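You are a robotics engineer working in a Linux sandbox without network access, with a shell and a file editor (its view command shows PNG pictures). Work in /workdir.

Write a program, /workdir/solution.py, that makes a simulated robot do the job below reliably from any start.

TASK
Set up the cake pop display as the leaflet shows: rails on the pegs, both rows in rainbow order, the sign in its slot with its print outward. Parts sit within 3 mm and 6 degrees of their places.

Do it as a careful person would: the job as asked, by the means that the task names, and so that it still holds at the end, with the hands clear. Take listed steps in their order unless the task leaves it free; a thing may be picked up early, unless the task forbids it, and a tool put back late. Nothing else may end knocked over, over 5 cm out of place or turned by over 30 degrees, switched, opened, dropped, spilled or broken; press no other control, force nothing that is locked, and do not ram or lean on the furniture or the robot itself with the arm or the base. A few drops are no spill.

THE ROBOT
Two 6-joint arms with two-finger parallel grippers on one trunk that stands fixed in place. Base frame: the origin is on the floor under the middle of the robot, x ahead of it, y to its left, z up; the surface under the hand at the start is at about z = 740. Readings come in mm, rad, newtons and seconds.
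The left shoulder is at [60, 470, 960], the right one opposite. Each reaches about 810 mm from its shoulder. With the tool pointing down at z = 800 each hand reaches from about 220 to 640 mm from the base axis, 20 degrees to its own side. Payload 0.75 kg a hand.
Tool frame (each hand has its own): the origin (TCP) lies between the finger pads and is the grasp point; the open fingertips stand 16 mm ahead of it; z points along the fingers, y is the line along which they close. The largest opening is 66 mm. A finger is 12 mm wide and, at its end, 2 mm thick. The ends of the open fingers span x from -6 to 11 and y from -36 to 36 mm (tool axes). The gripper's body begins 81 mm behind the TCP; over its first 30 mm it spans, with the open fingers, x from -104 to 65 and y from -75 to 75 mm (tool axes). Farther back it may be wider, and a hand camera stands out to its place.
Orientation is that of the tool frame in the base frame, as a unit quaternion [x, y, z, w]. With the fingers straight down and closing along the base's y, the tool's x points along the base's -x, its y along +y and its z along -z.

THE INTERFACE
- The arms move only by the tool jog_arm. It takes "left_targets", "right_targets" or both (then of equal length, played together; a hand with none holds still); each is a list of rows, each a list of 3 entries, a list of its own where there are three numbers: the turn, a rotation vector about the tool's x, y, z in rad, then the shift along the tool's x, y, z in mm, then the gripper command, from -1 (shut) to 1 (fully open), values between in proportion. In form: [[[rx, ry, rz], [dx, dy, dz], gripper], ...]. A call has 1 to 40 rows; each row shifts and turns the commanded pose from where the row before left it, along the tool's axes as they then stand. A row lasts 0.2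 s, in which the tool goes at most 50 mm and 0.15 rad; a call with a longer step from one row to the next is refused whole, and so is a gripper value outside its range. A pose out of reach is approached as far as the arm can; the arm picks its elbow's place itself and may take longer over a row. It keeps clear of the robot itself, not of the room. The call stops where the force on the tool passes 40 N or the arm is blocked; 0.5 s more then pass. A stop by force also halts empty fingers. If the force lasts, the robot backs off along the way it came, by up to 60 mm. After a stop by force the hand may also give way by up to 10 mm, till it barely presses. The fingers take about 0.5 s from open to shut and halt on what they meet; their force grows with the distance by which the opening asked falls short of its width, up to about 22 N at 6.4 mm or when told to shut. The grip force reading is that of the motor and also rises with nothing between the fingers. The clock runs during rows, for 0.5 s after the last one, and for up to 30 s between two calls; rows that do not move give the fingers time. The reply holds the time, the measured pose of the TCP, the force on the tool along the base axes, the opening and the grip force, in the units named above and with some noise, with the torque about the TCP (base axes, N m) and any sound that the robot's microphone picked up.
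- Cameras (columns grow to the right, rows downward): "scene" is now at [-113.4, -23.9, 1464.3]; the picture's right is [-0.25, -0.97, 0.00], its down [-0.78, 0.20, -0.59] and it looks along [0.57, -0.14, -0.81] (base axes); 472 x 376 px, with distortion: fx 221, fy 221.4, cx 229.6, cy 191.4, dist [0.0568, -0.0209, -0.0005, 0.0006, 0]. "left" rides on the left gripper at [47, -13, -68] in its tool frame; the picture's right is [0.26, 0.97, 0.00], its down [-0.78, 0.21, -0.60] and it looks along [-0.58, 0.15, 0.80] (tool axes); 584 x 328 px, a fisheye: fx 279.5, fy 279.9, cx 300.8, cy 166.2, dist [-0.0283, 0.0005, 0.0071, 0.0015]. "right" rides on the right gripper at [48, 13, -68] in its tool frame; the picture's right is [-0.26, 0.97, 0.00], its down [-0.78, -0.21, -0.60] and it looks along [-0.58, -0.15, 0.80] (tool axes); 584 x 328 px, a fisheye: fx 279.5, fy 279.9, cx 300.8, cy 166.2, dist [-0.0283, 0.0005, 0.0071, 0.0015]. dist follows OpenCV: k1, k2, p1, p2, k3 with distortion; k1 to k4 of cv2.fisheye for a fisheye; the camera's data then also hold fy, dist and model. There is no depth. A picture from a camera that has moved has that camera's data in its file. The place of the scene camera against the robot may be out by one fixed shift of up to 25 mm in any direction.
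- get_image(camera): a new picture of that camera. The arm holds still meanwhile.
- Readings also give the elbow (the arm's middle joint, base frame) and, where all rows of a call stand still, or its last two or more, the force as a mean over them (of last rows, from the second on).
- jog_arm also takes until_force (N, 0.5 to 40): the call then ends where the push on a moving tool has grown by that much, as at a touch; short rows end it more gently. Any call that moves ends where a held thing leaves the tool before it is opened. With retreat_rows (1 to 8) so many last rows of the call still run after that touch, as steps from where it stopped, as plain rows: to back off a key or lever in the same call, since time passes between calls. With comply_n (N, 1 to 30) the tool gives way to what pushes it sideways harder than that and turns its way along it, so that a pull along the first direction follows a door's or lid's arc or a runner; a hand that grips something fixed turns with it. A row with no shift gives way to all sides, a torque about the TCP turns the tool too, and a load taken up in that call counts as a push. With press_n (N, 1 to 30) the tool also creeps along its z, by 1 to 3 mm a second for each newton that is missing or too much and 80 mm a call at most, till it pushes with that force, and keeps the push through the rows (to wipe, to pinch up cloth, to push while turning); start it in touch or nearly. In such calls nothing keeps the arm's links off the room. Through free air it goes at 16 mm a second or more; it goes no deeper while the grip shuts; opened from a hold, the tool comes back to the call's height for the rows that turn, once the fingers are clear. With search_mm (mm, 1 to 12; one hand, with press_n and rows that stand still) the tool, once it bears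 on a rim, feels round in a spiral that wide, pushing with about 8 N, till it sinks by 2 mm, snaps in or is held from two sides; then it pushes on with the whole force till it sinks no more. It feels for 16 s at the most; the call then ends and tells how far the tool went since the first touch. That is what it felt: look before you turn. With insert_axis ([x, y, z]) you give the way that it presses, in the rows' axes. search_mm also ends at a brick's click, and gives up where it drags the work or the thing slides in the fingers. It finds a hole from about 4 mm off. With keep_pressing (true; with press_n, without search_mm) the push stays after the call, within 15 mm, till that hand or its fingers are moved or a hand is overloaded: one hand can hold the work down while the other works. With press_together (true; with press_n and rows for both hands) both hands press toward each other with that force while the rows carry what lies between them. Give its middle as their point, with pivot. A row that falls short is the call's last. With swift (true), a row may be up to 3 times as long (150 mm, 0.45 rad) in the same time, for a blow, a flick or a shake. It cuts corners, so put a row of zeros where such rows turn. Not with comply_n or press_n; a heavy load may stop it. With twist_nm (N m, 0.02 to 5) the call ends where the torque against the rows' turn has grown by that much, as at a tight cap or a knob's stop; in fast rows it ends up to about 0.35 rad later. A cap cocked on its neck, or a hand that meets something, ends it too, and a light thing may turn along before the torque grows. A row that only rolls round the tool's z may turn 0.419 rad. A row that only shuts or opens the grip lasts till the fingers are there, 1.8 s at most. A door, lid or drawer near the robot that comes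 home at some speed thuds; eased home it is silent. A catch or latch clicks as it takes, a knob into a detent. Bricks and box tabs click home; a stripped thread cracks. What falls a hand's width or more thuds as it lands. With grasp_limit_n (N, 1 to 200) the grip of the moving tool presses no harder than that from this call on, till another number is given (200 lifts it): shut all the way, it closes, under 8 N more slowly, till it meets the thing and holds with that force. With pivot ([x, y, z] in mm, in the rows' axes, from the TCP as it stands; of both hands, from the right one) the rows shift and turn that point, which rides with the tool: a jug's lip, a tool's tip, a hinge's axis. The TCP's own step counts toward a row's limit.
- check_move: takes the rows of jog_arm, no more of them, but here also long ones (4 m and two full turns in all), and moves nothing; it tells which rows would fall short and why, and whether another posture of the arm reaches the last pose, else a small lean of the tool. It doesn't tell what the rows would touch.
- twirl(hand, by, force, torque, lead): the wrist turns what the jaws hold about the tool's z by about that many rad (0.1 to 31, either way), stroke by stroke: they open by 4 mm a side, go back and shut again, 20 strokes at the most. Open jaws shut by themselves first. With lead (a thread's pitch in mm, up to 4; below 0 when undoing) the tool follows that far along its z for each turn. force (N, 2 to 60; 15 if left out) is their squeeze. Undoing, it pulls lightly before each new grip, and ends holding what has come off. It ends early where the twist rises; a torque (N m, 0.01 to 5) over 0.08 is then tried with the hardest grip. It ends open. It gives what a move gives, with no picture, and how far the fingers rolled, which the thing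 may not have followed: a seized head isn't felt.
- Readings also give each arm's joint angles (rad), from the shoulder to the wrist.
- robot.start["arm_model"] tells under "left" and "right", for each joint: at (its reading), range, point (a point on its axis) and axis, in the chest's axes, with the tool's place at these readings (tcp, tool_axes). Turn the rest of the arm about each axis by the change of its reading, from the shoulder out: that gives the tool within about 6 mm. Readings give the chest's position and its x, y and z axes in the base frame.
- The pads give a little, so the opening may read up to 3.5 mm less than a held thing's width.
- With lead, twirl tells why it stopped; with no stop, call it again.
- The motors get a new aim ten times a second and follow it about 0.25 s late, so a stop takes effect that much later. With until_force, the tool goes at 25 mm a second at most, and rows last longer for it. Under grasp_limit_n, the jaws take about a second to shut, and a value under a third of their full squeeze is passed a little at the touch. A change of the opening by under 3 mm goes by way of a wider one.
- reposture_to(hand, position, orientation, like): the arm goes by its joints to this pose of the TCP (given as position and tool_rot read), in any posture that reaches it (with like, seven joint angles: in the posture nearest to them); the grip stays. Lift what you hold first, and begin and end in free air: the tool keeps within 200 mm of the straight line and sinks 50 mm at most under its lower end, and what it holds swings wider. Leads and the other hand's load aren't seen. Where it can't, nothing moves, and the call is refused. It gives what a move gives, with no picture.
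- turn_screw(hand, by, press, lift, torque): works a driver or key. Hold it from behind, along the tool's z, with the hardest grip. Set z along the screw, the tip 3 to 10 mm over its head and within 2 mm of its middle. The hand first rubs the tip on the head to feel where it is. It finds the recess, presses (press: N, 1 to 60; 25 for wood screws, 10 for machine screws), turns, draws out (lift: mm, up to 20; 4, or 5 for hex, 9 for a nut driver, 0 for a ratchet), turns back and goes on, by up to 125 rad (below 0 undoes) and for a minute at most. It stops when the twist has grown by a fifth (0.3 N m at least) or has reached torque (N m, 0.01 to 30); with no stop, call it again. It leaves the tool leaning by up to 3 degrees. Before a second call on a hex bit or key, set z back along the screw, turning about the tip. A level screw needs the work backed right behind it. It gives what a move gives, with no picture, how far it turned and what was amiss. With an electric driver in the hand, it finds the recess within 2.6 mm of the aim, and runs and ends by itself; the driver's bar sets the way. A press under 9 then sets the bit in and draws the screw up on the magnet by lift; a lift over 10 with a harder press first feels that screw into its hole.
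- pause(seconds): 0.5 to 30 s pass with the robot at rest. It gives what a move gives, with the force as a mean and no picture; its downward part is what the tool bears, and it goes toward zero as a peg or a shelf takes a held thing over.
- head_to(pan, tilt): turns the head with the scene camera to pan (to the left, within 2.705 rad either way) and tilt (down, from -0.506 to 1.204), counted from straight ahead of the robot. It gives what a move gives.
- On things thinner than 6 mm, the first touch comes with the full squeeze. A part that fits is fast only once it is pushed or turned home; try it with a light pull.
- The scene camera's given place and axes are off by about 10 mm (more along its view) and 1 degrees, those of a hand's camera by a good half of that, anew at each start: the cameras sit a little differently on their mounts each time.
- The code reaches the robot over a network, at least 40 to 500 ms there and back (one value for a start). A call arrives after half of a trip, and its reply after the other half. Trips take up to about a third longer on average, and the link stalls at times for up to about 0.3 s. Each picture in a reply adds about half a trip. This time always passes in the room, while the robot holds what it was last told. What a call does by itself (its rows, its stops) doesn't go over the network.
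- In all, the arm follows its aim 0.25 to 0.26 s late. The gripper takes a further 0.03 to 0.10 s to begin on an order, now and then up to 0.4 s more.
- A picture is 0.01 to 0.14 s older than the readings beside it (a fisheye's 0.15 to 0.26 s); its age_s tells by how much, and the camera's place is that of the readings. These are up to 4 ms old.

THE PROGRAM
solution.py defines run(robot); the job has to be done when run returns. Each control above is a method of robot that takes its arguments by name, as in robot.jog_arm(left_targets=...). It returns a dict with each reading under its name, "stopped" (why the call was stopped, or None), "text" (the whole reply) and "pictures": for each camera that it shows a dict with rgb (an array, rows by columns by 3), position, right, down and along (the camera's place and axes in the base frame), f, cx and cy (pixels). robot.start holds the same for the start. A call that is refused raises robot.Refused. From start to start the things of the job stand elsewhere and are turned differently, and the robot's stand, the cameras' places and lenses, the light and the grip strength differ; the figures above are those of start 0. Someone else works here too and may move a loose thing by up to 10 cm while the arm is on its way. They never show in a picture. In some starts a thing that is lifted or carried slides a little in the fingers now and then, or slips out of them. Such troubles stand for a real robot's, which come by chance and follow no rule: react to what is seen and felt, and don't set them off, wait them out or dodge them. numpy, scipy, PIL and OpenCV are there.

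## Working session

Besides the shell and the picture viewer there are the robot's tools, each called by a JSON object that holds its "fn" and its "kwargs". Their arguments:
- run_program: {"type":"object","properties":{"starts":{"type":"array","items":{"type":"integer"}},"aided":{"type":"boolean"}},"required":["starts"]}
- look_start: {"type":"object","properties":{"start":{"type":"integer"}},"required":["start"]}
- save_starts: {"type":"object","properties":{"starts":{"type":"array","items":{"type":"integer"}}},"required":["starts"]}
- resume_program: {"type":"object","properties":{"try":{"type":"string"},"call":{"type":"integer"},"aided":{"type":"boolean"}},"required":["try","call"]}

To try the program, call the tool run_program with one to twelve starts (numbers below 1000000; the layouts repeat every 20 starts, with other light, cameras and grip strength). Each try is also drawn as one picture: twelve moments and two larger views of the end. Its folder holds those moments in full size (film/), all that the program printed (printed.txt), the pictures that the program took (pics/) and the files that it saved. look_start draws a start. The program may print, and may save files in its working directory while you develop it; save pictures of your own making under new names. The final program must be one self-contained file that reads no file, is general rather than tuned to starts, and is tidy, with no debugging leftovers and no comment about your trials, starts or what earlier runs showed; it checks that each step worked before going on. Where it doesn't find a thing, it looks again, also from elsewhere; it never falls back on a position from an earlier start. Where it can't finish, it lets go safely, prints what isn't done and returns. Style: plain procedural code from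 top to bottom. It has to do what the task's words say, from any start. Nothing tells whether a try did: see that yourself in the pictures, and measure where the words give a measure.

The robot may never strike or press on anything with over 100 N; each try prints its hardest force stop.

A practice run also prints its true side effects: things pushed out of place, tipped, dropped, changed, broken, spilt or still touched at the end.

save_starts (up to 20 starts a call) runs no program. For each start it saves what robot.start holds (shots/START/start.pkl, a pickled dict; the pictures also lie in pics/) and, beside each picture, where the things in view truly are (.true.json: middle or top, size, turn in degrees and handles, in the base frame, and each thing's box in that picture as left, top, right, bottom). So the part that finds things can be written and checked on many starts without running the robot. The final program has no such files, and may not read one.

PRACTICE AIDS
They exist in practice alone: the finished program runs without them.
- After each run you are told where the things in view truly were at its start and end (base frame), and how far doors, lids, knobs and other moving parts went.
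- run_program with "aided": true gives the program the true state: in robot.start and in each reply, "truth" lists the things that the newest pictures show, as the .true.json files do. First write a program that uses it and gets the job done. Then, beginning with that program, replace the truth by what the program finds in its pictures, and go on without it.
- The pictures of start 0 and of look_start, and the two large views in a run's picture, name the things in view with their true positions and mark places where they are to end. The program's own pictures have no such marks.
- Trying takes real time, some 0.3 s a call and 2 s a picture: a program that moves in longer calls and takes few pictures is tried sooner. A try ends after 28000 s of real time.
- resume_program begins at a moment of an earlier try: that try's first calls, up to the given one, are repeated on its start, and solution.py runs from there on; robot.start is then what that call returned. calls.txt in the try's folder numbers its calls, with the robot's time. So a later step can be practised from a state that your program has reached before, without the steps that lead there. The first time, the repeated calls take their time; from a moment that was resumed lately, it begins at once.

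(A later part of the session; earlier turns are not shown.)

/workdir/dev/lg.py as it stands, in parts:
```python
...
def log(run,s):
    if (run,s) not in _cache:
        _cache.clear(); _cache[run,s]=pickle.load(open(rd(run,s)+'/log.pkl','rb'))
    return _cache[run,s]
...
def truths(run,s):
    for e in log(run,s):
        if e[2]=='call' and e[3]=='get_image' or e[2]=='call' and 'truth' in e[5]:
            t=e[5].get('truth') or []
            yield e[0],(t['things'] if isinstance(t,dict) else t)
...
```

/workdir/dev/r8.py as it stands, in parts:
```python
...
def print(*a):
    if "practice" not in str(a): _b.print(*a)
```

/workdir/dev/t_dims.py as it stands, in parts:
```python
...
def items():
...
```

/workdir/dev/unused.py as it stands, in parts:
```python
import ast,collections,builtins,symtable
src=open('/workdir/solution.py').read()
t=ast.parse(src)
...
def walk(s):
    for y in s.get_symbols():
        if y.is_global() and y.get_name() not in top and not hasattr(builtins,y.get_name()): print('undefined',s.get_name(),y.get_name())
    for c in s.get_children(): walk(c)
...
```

```bash
cd /workdir/dev; cat > q10.py <<'E'
exec(open('lg.py').read())
import collections
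cnt=collections.Counter()
for s in (1,3,6,12):
    T={e[0]:e[1] for e in log(25,s)}
    print('start',s);lastt=-99
    for n,t in truths(25,s):
        if len(t)>=16:
            for x in t[3:15]: cnt[x['tilt']]+=1
            if T[n]-lastt>35:
                lastt=T[n];print('%4d'%T[n],' '.join('%3d,%4d,%2d|'%(x['centre'][0],x['centre'][1],x['tilt']) for x in t[3:15]))
print(sorted(cnt.items())[:10])
E
python q10.py
```

```text
start 1
   2 408, 201, 2| 408, 263, 2| 528, 202, 2| 468, 261, 3| 468, 201, 3| 528, 261, 3| 468,-261, 2| 468,-321, 2| 528,-261, 2| 528,-320, 3| 408,-261, 2| 408,-320, 3|
  38 408, 201, 3| 408, 263, 3| 528, 203, 2| 468, 260, 4| 468, 200, 4| 528, 260, 4| 468,-260, 3| 468,-320, 3| 528,-261, 3| 528,-320, 4| 408,-260, 4| 408,-320, 4|
  74 408, 200, 3| 408, 264, 3| 528, 203, 2| 468, 260, 4| 468, 200, 4| 528, 260, 4| 468,-260, 4| 468,-320, 4| 528,-260, 3| 528,-320, 4| 408,-260, 4| 409,-320, 4|
 110 408, 200, 3| 408, 264, 3| 528, 203, 3| 468, 260, 5| 468, 200, 5| 528, 260, 4| 468,-260, 4| 468,-320, 4| 549,   2,21| 529,-320, 5| 408,-260, 4| 409,-320, 4|
 145 408, 200, 3| 408, 264, 3| 528, 203, 3| 468, 260, 5| 468, 200, 5| 528, 260, 4| 468,-260, 4| 468,-320, 4| 536,  -8, 2| 529,-320, 5| 408,-260, 4| 409,-320, 4|
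 181 408, 200, 4| 408, 264, 4| 528, 203, 3| 468, 260, 5| 468, 200, 5| 528, 260, 5| 468,-260, 4| 468,-320, 4| 536,  -7, 2| 536, -52, 1| 409,-260, 4| 409,-320, 5|
 218 408, 200, 4| 408, 264, 4| 528, 203, 3| 468, 260, 5| 468, 200, 5| 528, 260, 5| 469,-260, 5| 469,-320, 5| 536,  -7, 2| 536, -51, 4| 546, -84,24| 409,-320, 5|
 256 408, 200, 4| 408, 264, 4| 528, 203, 3| 468, 260, 5| 468, 200, 5| 528, 260, 5| 469,-260, 5| 469,-320, 5| 536,  -7, 2| 536, -51, 4| 559, -82,36| 409,-320, 5|
 291 408, 200, 4| 408, 264, 4| 528, 203, 3| 468, 260, 5| 468, 200, 5| 528, 260, 5| 469,-260, 5| 469,-320, 5| 536,  -7, 2| 536, -51, 4| 477,  -6, 2| 409,-320, 5|
 327 408, 200, 4| 408, 264, 4| 528, 203, 3| 468, 260, 5| 468, 200, 5| 528, 260, 5| 469,-260, 5| 469,-320, 5| 536,  -7, 3| 536, -51, 4| 536, -97, 4| 407,-320, 1|
 362 408, 201, 4| 404, 264, 2| 528, 204, 3| 468, 260, 5| 468, 200, 5| 528, 260, 5| 469,-259, 5| 469,-319, 5| 536,  -6, 3| 536, -51, 4| 536, -97, 4| 536,-143, 4|
 399 408, 201, 4| 223, 262,33| 528, 204, 3| 468, 260, 5| 468, 200, 5| 528, 260, 5| 469,-259, 5| 469,-319, 5| 536,  -6, 3| 536, -51, 4| 536, -97, 4| 536,-143, 4|
 434 525,  85, 9| 537,  36, 5| 528, 204, 3| 468, 260, 5| 468, 200, 5| 528, 260, 5| 469,-259, 5| 469,-319, 5| 536,  -6, 3| 536, -51, 4| 536, -97, 4| 536,-143, 4|
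 472 537,  83, 4| 537,  36, 5| 528, 204, 4| 468, 260, 5| 468, 200, 5| 249, 285,26| 469,-259, 5| 469,-319, 5| 536,  -5, 4| 536, -51, 4| 536, -97, 4| 536,-143, 4|
 509 537,  82, 4| 537,  36, 5| 528, 204, 4| 468, 260, 5| 468, 200, 5| 245, 286,20| 469,-259, 5| 469,-319, 5| 536,  -5, 4| 536, -51, 4| 536, -97, 4| 536,-143, 4|
 544 537,  82, 4| 537,  36, 5| 528, 204, 4| 468, 260, 5| 468, 200, 5| 477,  -9, 3| 469,-259, 5| 469,-319, 5| 536,  -5, 4| 536, -51, 4| 536, -97, 4| 536,-143, 4|
 580 537,  83, 4| 537,  36, 5| 528, 204, 4| 468, 260, 5| 468, 200, 5| 479,-143, 4| 469,-259, 5| 469,-319, 5| 536,  -5, 4| 536, -51, 4| 536, -97, 4| 537,-143, 4|
 617 536,  83, 4| 537,  36, 5| 528, 205, 4| 468, 260, 5| 468, 200, 5| 479,-143, 4| 477,  87, 3| 469,-319, 5| 536,  -5, 4| 536, -51, 4| 536, -97, 4| 537,-143, 5|
 653 536,  83, 4| 537,  36, 5| 528, 205, 5| 468, 260, 5| 468, 200, 5| 479,-143, 4| 477,  87, 3| 499,  35,20| 536,  -5, 4| 536, -51, 4| 536, -97, 4| 537,-143, 5|
 688 537,  83, 4| 538,  36, 5| 528, 205, 5| 468, 260, 5| 468, 200, 5| 479,-143, 4| 478,  87, 4| 501,  41,21| 537,  -5, 4| 537, -51, 4| 537, -97, 4| 537,-143, 5|
 725 537,  83, 4| 538,  36, 5| 528, 205, 5| 468, 260, 5| 468, 200, 5| 479,-143, 4| 478,  87, 4| 479,  -4, 4| 537,  -5, 4| 537, -51, 4| 537, -97, 4| 537,-143, 5|
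 763 537,  83, 4| 538,  36, 5| 528, 205, 5| 468, 260, 5| 472, -94, 5| 479,-143, 4| 478,  87, 4| 478,  38, 2| 537,  -5, 4| 537, -51, 4| 537, -97, 4| 537,-143, 5|
 803 537,  83, 4| 538,  36, 5| 528, 205, 5| 475, -62,28| 478,-101, 4| 479,-143, 4| 478,  87, 4| 478,  38, 3| 537,  -5, 4| 537, -51, 4| 537, -97, 4| 537,-143, 5|
 839 537,  83, 4| 538,  36, 5| 528, 205, 5| 476, -56, 2| 478,-101, 4| 479,-143, 4| 478,  87, 4| 478,  38, 3| 537,  -5, 4| 537, -51, 4| 537, -97, 4| 537,-143, 5|
 874 537,  83, 4| 538,  36, 5| 477,  -8, 1| 479, -55, 5| 478,-101, 4| 479,-143, 4| 478,  87, 4| 479,  38, 4| 537,  -5, 4| 537, -51, 4| 537, -97, 4| 537,-143, 5|
 910 538,  83, 4| 538,  36, 5| 478,  -8, 2| 479, -55, 5| 479,-101, 4| 479,-143, 4| 478,  87, 4| 479,  37, 4| 537,  -5, 4| 537, -51, 4| 537, -97, 4| 537,-143, 5|
start 3
   3 398, 177, 2| 395, 236, 2| 518, 182, 2| 455, 239, 2| 458, 179, 2| 515, 242, 2| 479,-284, 2| 482,-344, 2| 539,-281, 3| 542,-341, 2| 419,-287, 2| 422,-347, 2|
  38 398, 177, 2| 395, 236, 2| 518, 182, 2| 455, 239, 2| 458, 179, 2| 515, 242, 2| 479,-284, 2| 482,-344, 2| 539,-281, 3| 542,-341, 2| 419,-287, 2| 422,-347, 2|
  74 398, 177, 2| 395, 236, 2| 518, 182, 2| 455, 239, 2| 458, 179, 2| 515, 242, 2| 479,-284, 2| 482,-344, 2| 539,-281, 3| 542,-341, 2| 419,-287, 2| 422,-347, 2|
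 111 398, 177, 2| 395, 236, 2| 518, 182, 2| 455, 239, 2| 458, 179, 2| 515, 242, 2| 479,-284, 2| 482,-344, 2| 567, -23,24| 542,-341, 2| 419,-287, 2| 422,-347, 2|
 146 398, 177, 2| 395, 236, 2| 518, 182, 2| 455, 239, 2| 458, 179, 2| 515, 242, 2| 479,-284, 2| 482,-344, 2| 540, -28, 2| 542,-341, 2| 419,-287, 2| 422,-347, 2|
 182 398, 177, 2| 395, 236, 2| 518, 182, 2| 455, 239, 2| 458, 179, 2| 515, 242, 2| 479,-284, 2| 482,-344, 2| 539, -28, 3| 539, -73, 2| 419,-287, 2| 422,-347, 2|
 217 398, 177, 2| 395, 236, 2| 518, 182, 2| 455, 239, 2| 458, 179, 2| 515, 242, 2| 479,-284, 3| 482,-344, 3| 539, -28, 3| 540, -72, 3| 563,-110,18| 422,-347, 3|
 252 398, 177, 2| 395, 236, 2| 518, 182, 2| 455, 239, 2| 458, 179, 2| 515, 242, 2| 479,-284, 3| 482,-344, 3| 539, -28, 3| 540, -72, 3| 542,-118, 2| 422,-347, 3|
 288 398, 177, 2| 396, 237, 3| 518, 182, 2| 455, 239, 2| 458, 179, 2| 515, 242, 2| 479,-284, 3| 482,-344, 3| 539, -28, 3| 540, -72, 3| 542,-118, 2| 544,-166, 0|
 325 398, 177, 2| 223, 260,34| 518, 182, 2| 455, 239, 2| 458, 179, 2| 515, 242, 2| 479,-284, 3| 482,-344, 3| 539, -28, 3| 540, -72, 3| 542,-118, 2| 544,-166, 0|
 362 527,  67, 7| 535,  16, 3| 518, 182, 2| 455, 239, 3| 458, 179, 3| 515, 242, 3| 479,-284, 3| 482,-344, 3| 539, -28, 3| 540, -72, 3| 542,-118, 2| 544,-166, 0|
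 401 534,  64, 0| 535,  16, 3| 518, 182, 2| 455, 239, 3| 458, 179, 3| 488,  13,29| 479,-284, 3| 482,-344, 3| 539, -28, 3| 542, -72, 4| 542,-118, 3| 544,-166, 0|
 436 534,  64, 0| 536,  16, 3| 518, 182, 2| 455, 239, 3| 458, 179, 3| 471,  17, 4| 479,-284, 3| 482,-344, 3| 539, -28, 3| 542, -72, 4| 542,-118, 3| 544,-166, 0|
 473 534,  64, 0| 536,  16, 3| 518, 182, 2| 455, 239, 3| 458, 179, 3| 487,-168, 1| 479,-284, 3| 482,-344, 3| 539, -28, 3| 542, -72, 4| 542,-118, 3| 544,-166, 0|
 509 534,  64, 0| 536,  16, 3| 518, 182, 2| 455, 239, 3| 458, 179, 3| 485,-171, 3| 477,  64, 3| 482,-344, 3| 539, -28, 3| 542, -72, 4| 542,-118, 3| 544,-166, 0|
 546 534,  64, 0| 536,  16, 3| 518, 182, 2| 455, 239, 3| 458, 179, 3| 485,-171, 3| 477,  63, 3| 482,  20,22| 539, -28, 3| 542, -72, 4| 542,-118, 3| 544,-166, 0|
 581 534,  64, 0| 536,  16, 3| 518, 182, 2| 455, 239, 3| 459, 179, 1| 485,-171, 4| 478,  63, 4| 480,  17, 4| 539, -28, 3| 542, -72, 4| 542,-118, 3| 544,-166, 0|
 617 534,  64, 0| 536,  16, 3| 518, 182, 2| 455, 239, 3| 483,-126, 4| 484,-171, 4| 478,  63, 4| 480,  17, 4| 539, -28, 3| 542, -72, 4| 542,-118, 3| 544,-166, 0|
 652 533,  64, 0| 536,  16, 3| 518, 182, 2| 485, -90,14| 482,-125, 4| 484,-171, 4| 478,  64, 4| 480,  18, 4| 539, -29, 3| 542, -72, 4| 542,-118, 3| 544,-166, 0|
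 688 534,  64, 0| 536,  16, 3| 518, 182, 2| 473, -73, 6| 482,-125, 4| 484,-171, 5| 478,  64, 4| 480,  18, 4| 539, -29, 3| 542, -72, 4| 542,-118, 3| 544,-166, 0|
 723 533,  64, 0| 536,  16, 3| 518, 182, 2| 482, -79, 4| 482,-125, 4| 484,-171, 5| 478,  64, 4| 480,  18, 4| 539, -29, 3| 542, -72, 4| 542,-118, 3| 544,-166, 0|
 759 534,  64, 0| 536,  16, 3| 482, -32, 4| 481, -79, 4| 482,-125, 4| 483,-171, 5| 477,  64, 4| 479,  18, 4| 539, -29, 3| 542, -72, 4| 542,-118, 3| 544,-166, 0|
 795 533,  64, 0| 536,  16, 3| 482, -32, 4| 481, -79, 4| 482,-125, 4| 483,-171, 5| 477,  64, 4| 479,  18, 4| 539, -29, 3| 542, -72, 4| 542,-118, 3| 544,-166, 0|
start 6
   2 418, 199, 2| 418, 260, 2| 538, 199, 3| 478, 257, 2| 478, 200, 3| 538, 256, 3| 472,-264, 3| 471,-324, 3| 531,-266, 2| 531,-325, 2| 412,-264, 3| 411,-324, 3|
  39 418, 198, 3| 419, 260, 3| 538, 199, 3| 478, 256, 3| 478, 200, 3| 539, 256, 3| 472,-264, 3| 471,-324, 4| 532,-265, 3| 531,-325, 3| 412,-263, 3| 411,-324, 4|
  75 418, 197, 3| 419, 261, 4| 538, 199, 4| 479, 256, 4| 478, 200, 4| 539, 255, 4| 472,-264, 4| 472,-324, 4| 532,-265, 3| 531,-325, 4| 412,-263, 4| 412,-323, 4|
 111 418, 197, 3| 419, 261, 4| 538, 199, 4| 479, 256, 4| 478, 200, 4| 539, 255, 4| 472,-264, 4| 472,-324, 4| 570,  -5,25| 531,-325, 4| 412,-263, 4| 412,-323, 4|
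 147 418, 197, 3| 419, 261, 4| 538, 199, 4| 479, 256, 4| 478, 200, 4| 539, 255, 4| 472,-264, 4| 472,-324, 4| 255,-283,36| 531,-325, 4| 412,-263, 4| 412,-323, 4|
 182 418, 197, 3| 419, 261, 4| 538, 199, 4| 479, 256, 4| 478, 200, 4| 539, 255, 4| 472,-264, 4| 472,-324, 4| 537, -16, 5| 531,-325, 4| 412,-263, 4| 412,-323, 4|
 218 418, 200, 3| 419, 260, 4| 538, 199, 5| 479, 256, 5| 478, 200, 5| 539, 255, 5| 472,-264, 4| 472,-324, 4| 543, -10, 3| 533, -60, 9| 412,-263, 4| 412,-323, 4|
 255 418, 200, 4| 419, 261, 5| 538, 199, 5| 479, 255, 5| 478, 200, 5| 539, 255, 5| 472,-264, 5| 472,-324, 4| 543, -10, 3| 543, -57, 3| 545,-121,24| 412,-323, 4|
 290 418, 200, 4| 419, 261, 5| 538, 199, 5| 479, 255, 5| 478, 200, 5| 539, 255, 5| 472,-264, 5| 472,-324, 4| 543, -10, 3| 543, -57, 3| 541,-102, 2| 412,-323, 4|
 325 418, 200, 4| 419, 261, 5| 538, 200, 5| 479, 255, 5| 478, 200, 5| 539, 255, 5| 472,-263, 5| 472,-324, 4| 543, -10, 4| 543, -56, 4| 542,-102, 4| 542,-149, 3|
 362 418, 200, 4| 561,  19,18| 538, 200, 5| 479, 255, 5| 478, 200, 5| 539, 255, 5| 472,-263, 5| 472,-324, 4| 543, -13, 3| 543, -57, 4| 542,-103, 4| 542,-150, 3|
 400 418, 200, 4| 542,  31, 3| 538, 200, 5| 479, 255, 5| 478, 200, 5| 539, 255, 5| 472,-263, 5| 472,-324, 4| 543, -13, 3| 543, -57, 4| 542,-103, 4| 542,-150, 3|
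 435 542,  77, 3| 542,  31, 3| 538, 199, 5| 479, 255, 5| 478, 200, 5| 539, 254, 5| 472,-263, 5| 472,-324, 4| 544, -14, 3| 543, -57, 4| 542,-103, 4| 542,-149, 3|
 471 542,  77, 3| 542,  31, 3| 538, 199, 5| 479, 255, 5| 478, 200, 5| 485, -11, 2| 472,-263, 5| 472,-324, 5| 544, -14, 3| 543, -56, 4| 542,-102, 4| 542,-149, 3|
 506 542,  77, 3| 542,  31, 3| 538, 199, 5| 479, 255, 5| 478, 200, 5| 482,-150, 0| 472,-263, 5| 472,-324, 5| 544, -14, 3| 543, -57, 4| 542,-102, 4| 542,-149, 3|
 542 542,  77, 3| 542,  31, 3| 538, 199, 5| 479, 255, 5| 478, 200, 5| 483,-149, 2| 484,  82, 3| 472,-323, 5| 544, -14, 3| 543, -56, 4| 542,-102, 4| 542,-149, 3|
 578 542,  77, 3| 542,  31, 3| 538, 199, 5| 479, 255, 5| 478, 200, 5| 483,-149, 2| 483,  79, 2| 494,  29,19| 544, -14, 3| 543, -56, 4| 542,-102, 4| 542,-149, 3|
 613 542,  77, 3| 542,  31, 3| 538, 199, 5| 479, 255, 5| 478, 200, 5| 483,-149, 2| 483,  79, 2| 485,  33, 2| 544, -14, 4| 543, -56, 4| 542,-102, 4| 542,-149, 3|
 651 542,  77, 3| 542,  31, 3| 538, 199, 5| 480, 255, 5| 482,-102, 2| 484,-149, 3| 483,  79, 3| 486,  32, 4| 544, -14, 4| 543, -57, 4| 542,-103, 4| 542,-149, 3|
 687 542,  77, 3| 542,  31, 3| 538, 199, 5| 483,   8,26| 482,-102, 2| 484,-149, 3| 483,  79, 3| 486,  32, 4| 544, -14, 4| 543, -56, 4| 542,-102, 4| 542,-149, 3|
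 723 542,  77, 3| 542,  31, 3| 538, 199, 5| 501,   5,44| 485,-101, 4| 484,-148, 3| 487,  79, 4| 485,  37, 4| 544, -14, 4| 543, -57, 4| 542,-103, 4| 542,-149, 3|
 759 542,  77, 3| 542,  31, 3| 538, 199, 5| 484, -13, 2| 485,-101, 4| 484,-148, 3| 487,  79, 4| 485,  37, 4| 544, -15, 4| 543, -57, 4| 542,-103, 4| 542,-149, 3|
 795 542,  77, 3| 542,  31, 3| 538, 199, 5| 484, -56, 1| 485,-101, 4| 484,-148, 3| 487,  79, 4| 485,  37, 4| 544, -15, 4| 543, -57, 4| 542,-103, 4| 542,-149, 4|
 830 542,  77, 3| 542,  31, 3| 485, -14, 3| 485, -56, 3| 485,-102, 4| 484,-148, 4| 487,  78, 4| 486,  37, 4| 544, -15, 4| 543, -57, 4| 542,-102, 4| 542,-149, 4|
start 12
   3 408, 201, 2| 408, 263, 2| 528, 202, 2| 468, 260, 3| 468, 200, 3| 528, 260, 3| 468,-261, 2| 468,-321, 2| 528,-261, 2| 528,-321, 2| 408,-261, 2| 408,-321, 3|
  39 408, 200, 3| 408, 263, 3| 528, 201, 2| 468, 260, 4| 468, 200, 4| 528, 260, 4| 468,-260, 3| 468,-320, 3| 528,-260, 3| 528,-320, 4| 408,-260, 4| 408,-320, 4|
  76 408, 200, 4| 408, 264, 4| 528, 200, 3| 469, 260, 5| 469, 199, 5| 529, 260, 5| 468,-260, 5| 468,-320, 5| 528,-260, 4| 528,-320, 5| 408,-260, 5| 408,-320, 4|
 111 409, 200, 4| 409, 264, 4| 528, 200, 3| 469, 259, 5| 469, 199, 5| 529, 260, 5| 468,-260, 5| 468,-320, 5| 537,  -8, 3| 528,-320, 5| 408,-260, 5| 408,-320, 5|
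 147 409, 200, 4| 409, 264, 4| 528, 200, 3| 469, 260, 5| 469, 200, 5| 529, 260, 5| 468,-260, 5| 468,-320, 5| 537,  -8, 4| 536, -52, 3| 408,-260, 5| 408,-320, 5|
 183 409, 200, 5| 409, 264, 4| 528, 200, 4| 469, 260, 5| 469, 200, 5| 529, 260, 5| 468,-259, 5| 468,-319, 5| 537,  -8, 4| 537, -51, 4| 558, -85,23| 408,-320, 5|
 220 409, 200, 5| 409, 264, 4| 528, 200, 4| 469, 260, 5| 469, 200, 5| 529, 260, 5| 468,-259, 5| 468,-319, 5| 537,  -9, 4| 537, -51, 4| 537, -97, 4| 408,-320, 5|
 258 409, 200, 5| 409, 264, 5| 528, 200, 4| 469, 260, 5| 469, 200, 5| 529, 260, 5| 468,-259, 5| 468,-319, 5| 537,  -8, 4| 537, -51, 4| 537, -97, 4| 537,-144, 3|
 298 409, 200, 5| 226, 256,32| 528, 200, 4| 469, 260, 5| 469, 200, 5| 529, 260, 5| 468,-259, 5| 468,-319, 5| 537,  -8, 4| 537, -51, 4| 537, -97, 4| 537,-144, 3|
 334 409, 200, 5| 469, -32,54| 528, 200, 4| 469, 260, 5| 469, 200, 5| 529, 260, 5| 468,-259, 5| 468,-319, 5| 537,  -7, 1| 536, -52, 3| 536, -98, 3| 535,-143, 3|
 370 409, 200, 5| 230, 249,44| 528, 200, 4| 469, 260, 5| 469, 200, 5| 529, 260, 5| 468,-259, 5| 468,-319, 5| 537,  -7, 1| 536, -52, 3| 536, -98, 3| 535,-143, 3|
 407 409, 200, 5| 533,  37, 2| 528, 200, 4| 469, 260, 5| 469, 200, 5| 529, 260, 5| 468,-259, 5| 468,-319, 5| 537,  -7, 1| 536, -52, 3| 536, -98, 3| 535,-143, 3|
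 442 535,  84, 1| 536,  37, 3| 528, 200, 4| 469, 260, 5| 469, 200, 5| 529, 260, 5| 468,-259, 5| 468,-319, 5| 536,  -5, 3| 536, -52, 3| 536, -97, 3| 535,-143, 3|
 479 536,  82, 4| 536,  36, 3| 529, 200, 5| 469, 260, 5| 469, 200, 5| 484, -17,27| 468,-259, 5| 468,-319, 5| 536,  -5, 4| 536, -52, 3| 536, -98, 3| 535,-143, 3|
 514 536,  82, 4| 536,  36, 3| 529, 200, 5| 469, 260, 5| 469, 200, 5| 477,  -6, 1| 469,-259, 5| 468,-319, 5| 536,  -5, 4| 536, -52, 3| 536, -98, 3| 535,-143, 4|
 550 536,  82, 4| 536,  36, 3| 529, 200, 5| 469, 260, 5| 469, 200, 5| 476,-145, 1| 468,-259, 5| 468,-319, 5| 536,  -5, 4| 536, -51, 3| 536, -97, 3| 533,-143, 5|
 587 536,  83, 4| 536,  37, 3| 529, 200, 5| 469, 260, 5| 469, 200, 5| 477,-143, 3| 476,  89, 2| 469,-319, 5| 537,  -5, 4| 536, -51, 3| 536, -97, 3| 533,-143, 5|
 625 537,  83, 4| 536,  37, 3| 529, 200, 5| 469, 260, 5| 469, 200, 5| 477,-143, 3| 477,  87, 3| 483,  29,18| 537,  -5, 4| 536, -51, 3| 536, -97, 3| 533,-143, 5|
 660 537,  83, 4| 536,  37, 3| 529, 199, 5| 469, 259, 5| 467, 202, 1| 478,-143, 3| 478,  87, 4| 476,  41, 3| 537,  -5, 4| 536, -51, 3| 536, -97, 3| 533,-143, 5|
 697 537,  83, 4| 536,  37, 3| 529, 199, 5| 227, 257,31| 478,-101, 4| 478,-143, 3| 478,  87, 4| 479,  41, 5| 537,  -5, 4| 536, -51, 3| 536, -97, 3| 533,-143, 5|
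 734 537,  83, 4| 536,  37, 3| 529, 199, 5| 478, -53, 2| 478,-101, 4| 478,-143, 3| 478,  87, 4| 479,  41, 5| 537,  -5, 4| 536, -51, 3| 536, -97, 3| 533,-143, 5|
 769 537,  83, 4| 536,  37, 3| 478,  -7, 2| 475, -55, 4| 478,-101, 4| 478,-143, 4| 478,  87, 4| 479,  41, 5| 537,  -4, 5| 536, -51, 3| 536, -97, 3| 533,-143, 5|
 805 537,  83, 4| 536,  37, 3| 478,  -9, 4| 475, -55, 4| 478,-101, 4| 478,-143, 4| 478,  87, 4| 479,  42, 5| 537,  -4, 5| 536, -51, 3| 536, -97, 3| 533,-142, 5|
[(0, 874), (1, 522), (2, 3964), (3, 7971), (4, 10333), (5, 8068), (6, 40), (7, 19), (8, 10), (9, 20)]
```

```bash
cd /workdir/dev; cat > fin.py <<'E'
import glob,os,cv2,numpy as np,ast
ims=[]
for s in range(124,136):
    f=sorted(glob.glob(f'/workdir/runs/026_start{s}/pics/*_right.png'),key=lambda f:int(os.path.basename(f).split('_')[0]))[-1]
    im=cv2.imread(f)[::-1,::-1][40:270,150:420]
    im=cv2.resize(im,None,fx=1.45,fy=1.45,interpolation=cv2.INTER_CUBIC);cv2.putText(im,str(s),(5,22),0,0.7,(0,255,255),2);ims.append(im)
cv2.imwrite('/workdir/tmp/ends26.png',np.vstack([np.hstack(ims[i:i+4]) for i in (0,4,8)]))
t=ast.parse(open('/workdir/solution.py').read())
for f in [n for n in ast.walk(t) if isinstance(n,ast.FunctionDef)]:
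    st={n.id for n in ast.walk(f) if isinstance(n,ast.Name) and isinstance(n.ctx,ast.Store)}|{a.arg for a in f.args.args}
    ld={n.id for n in ast.walk(f) if isinstance(n,ast.Name) and isinstance(n.ctx,ast.Load)}
    if st-ld-{'_'}: print('unused in',f.name,st-ld-{'_'})
E
python fin.py; grep -n -i 'truth\|open(\|pickle\|imwrite\|trial\|earlier\|debug\|aided' ../solution.py; grep -n 'print(' ../solution.py; cmp ../solution.py ../runs/026_start124/solution.py && echo "file is the one that was run"
```

```text
1399:                print("While searching:", trouble)
1828:            print("While letting go:", trouble)
1859:            print("Looking again:", trouble)
1865:    print("Not done: " + ", ".join(undone) + "." if undone else "The display is set up.")
file is the one that was run
```

View /workdir/tmp/ends26.png

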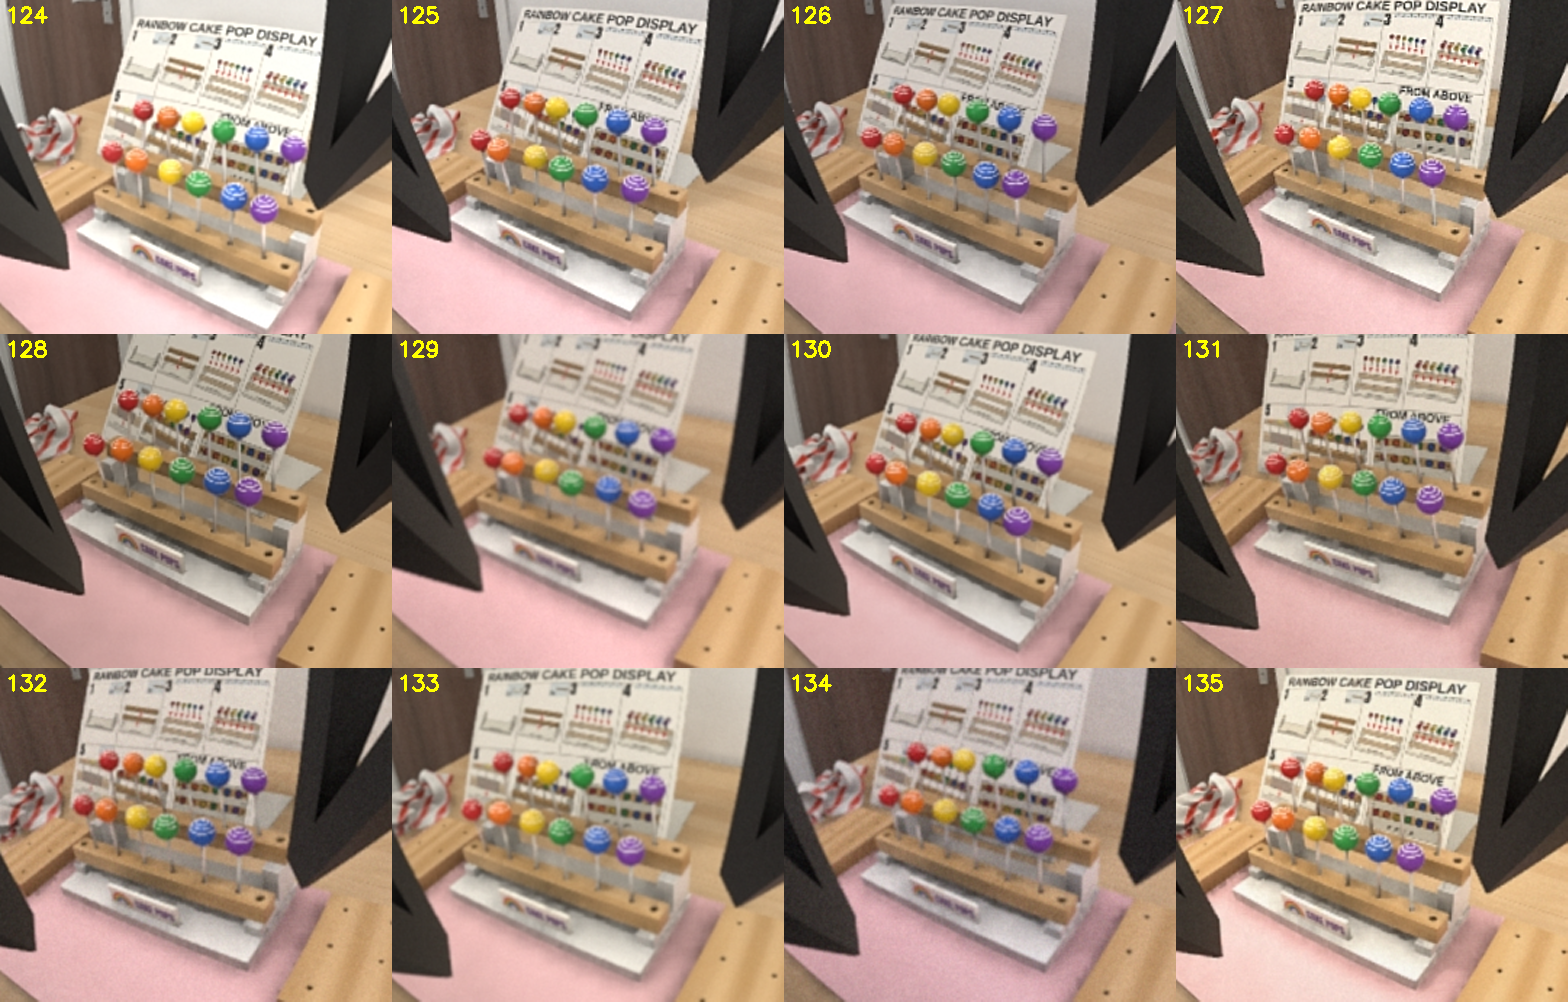

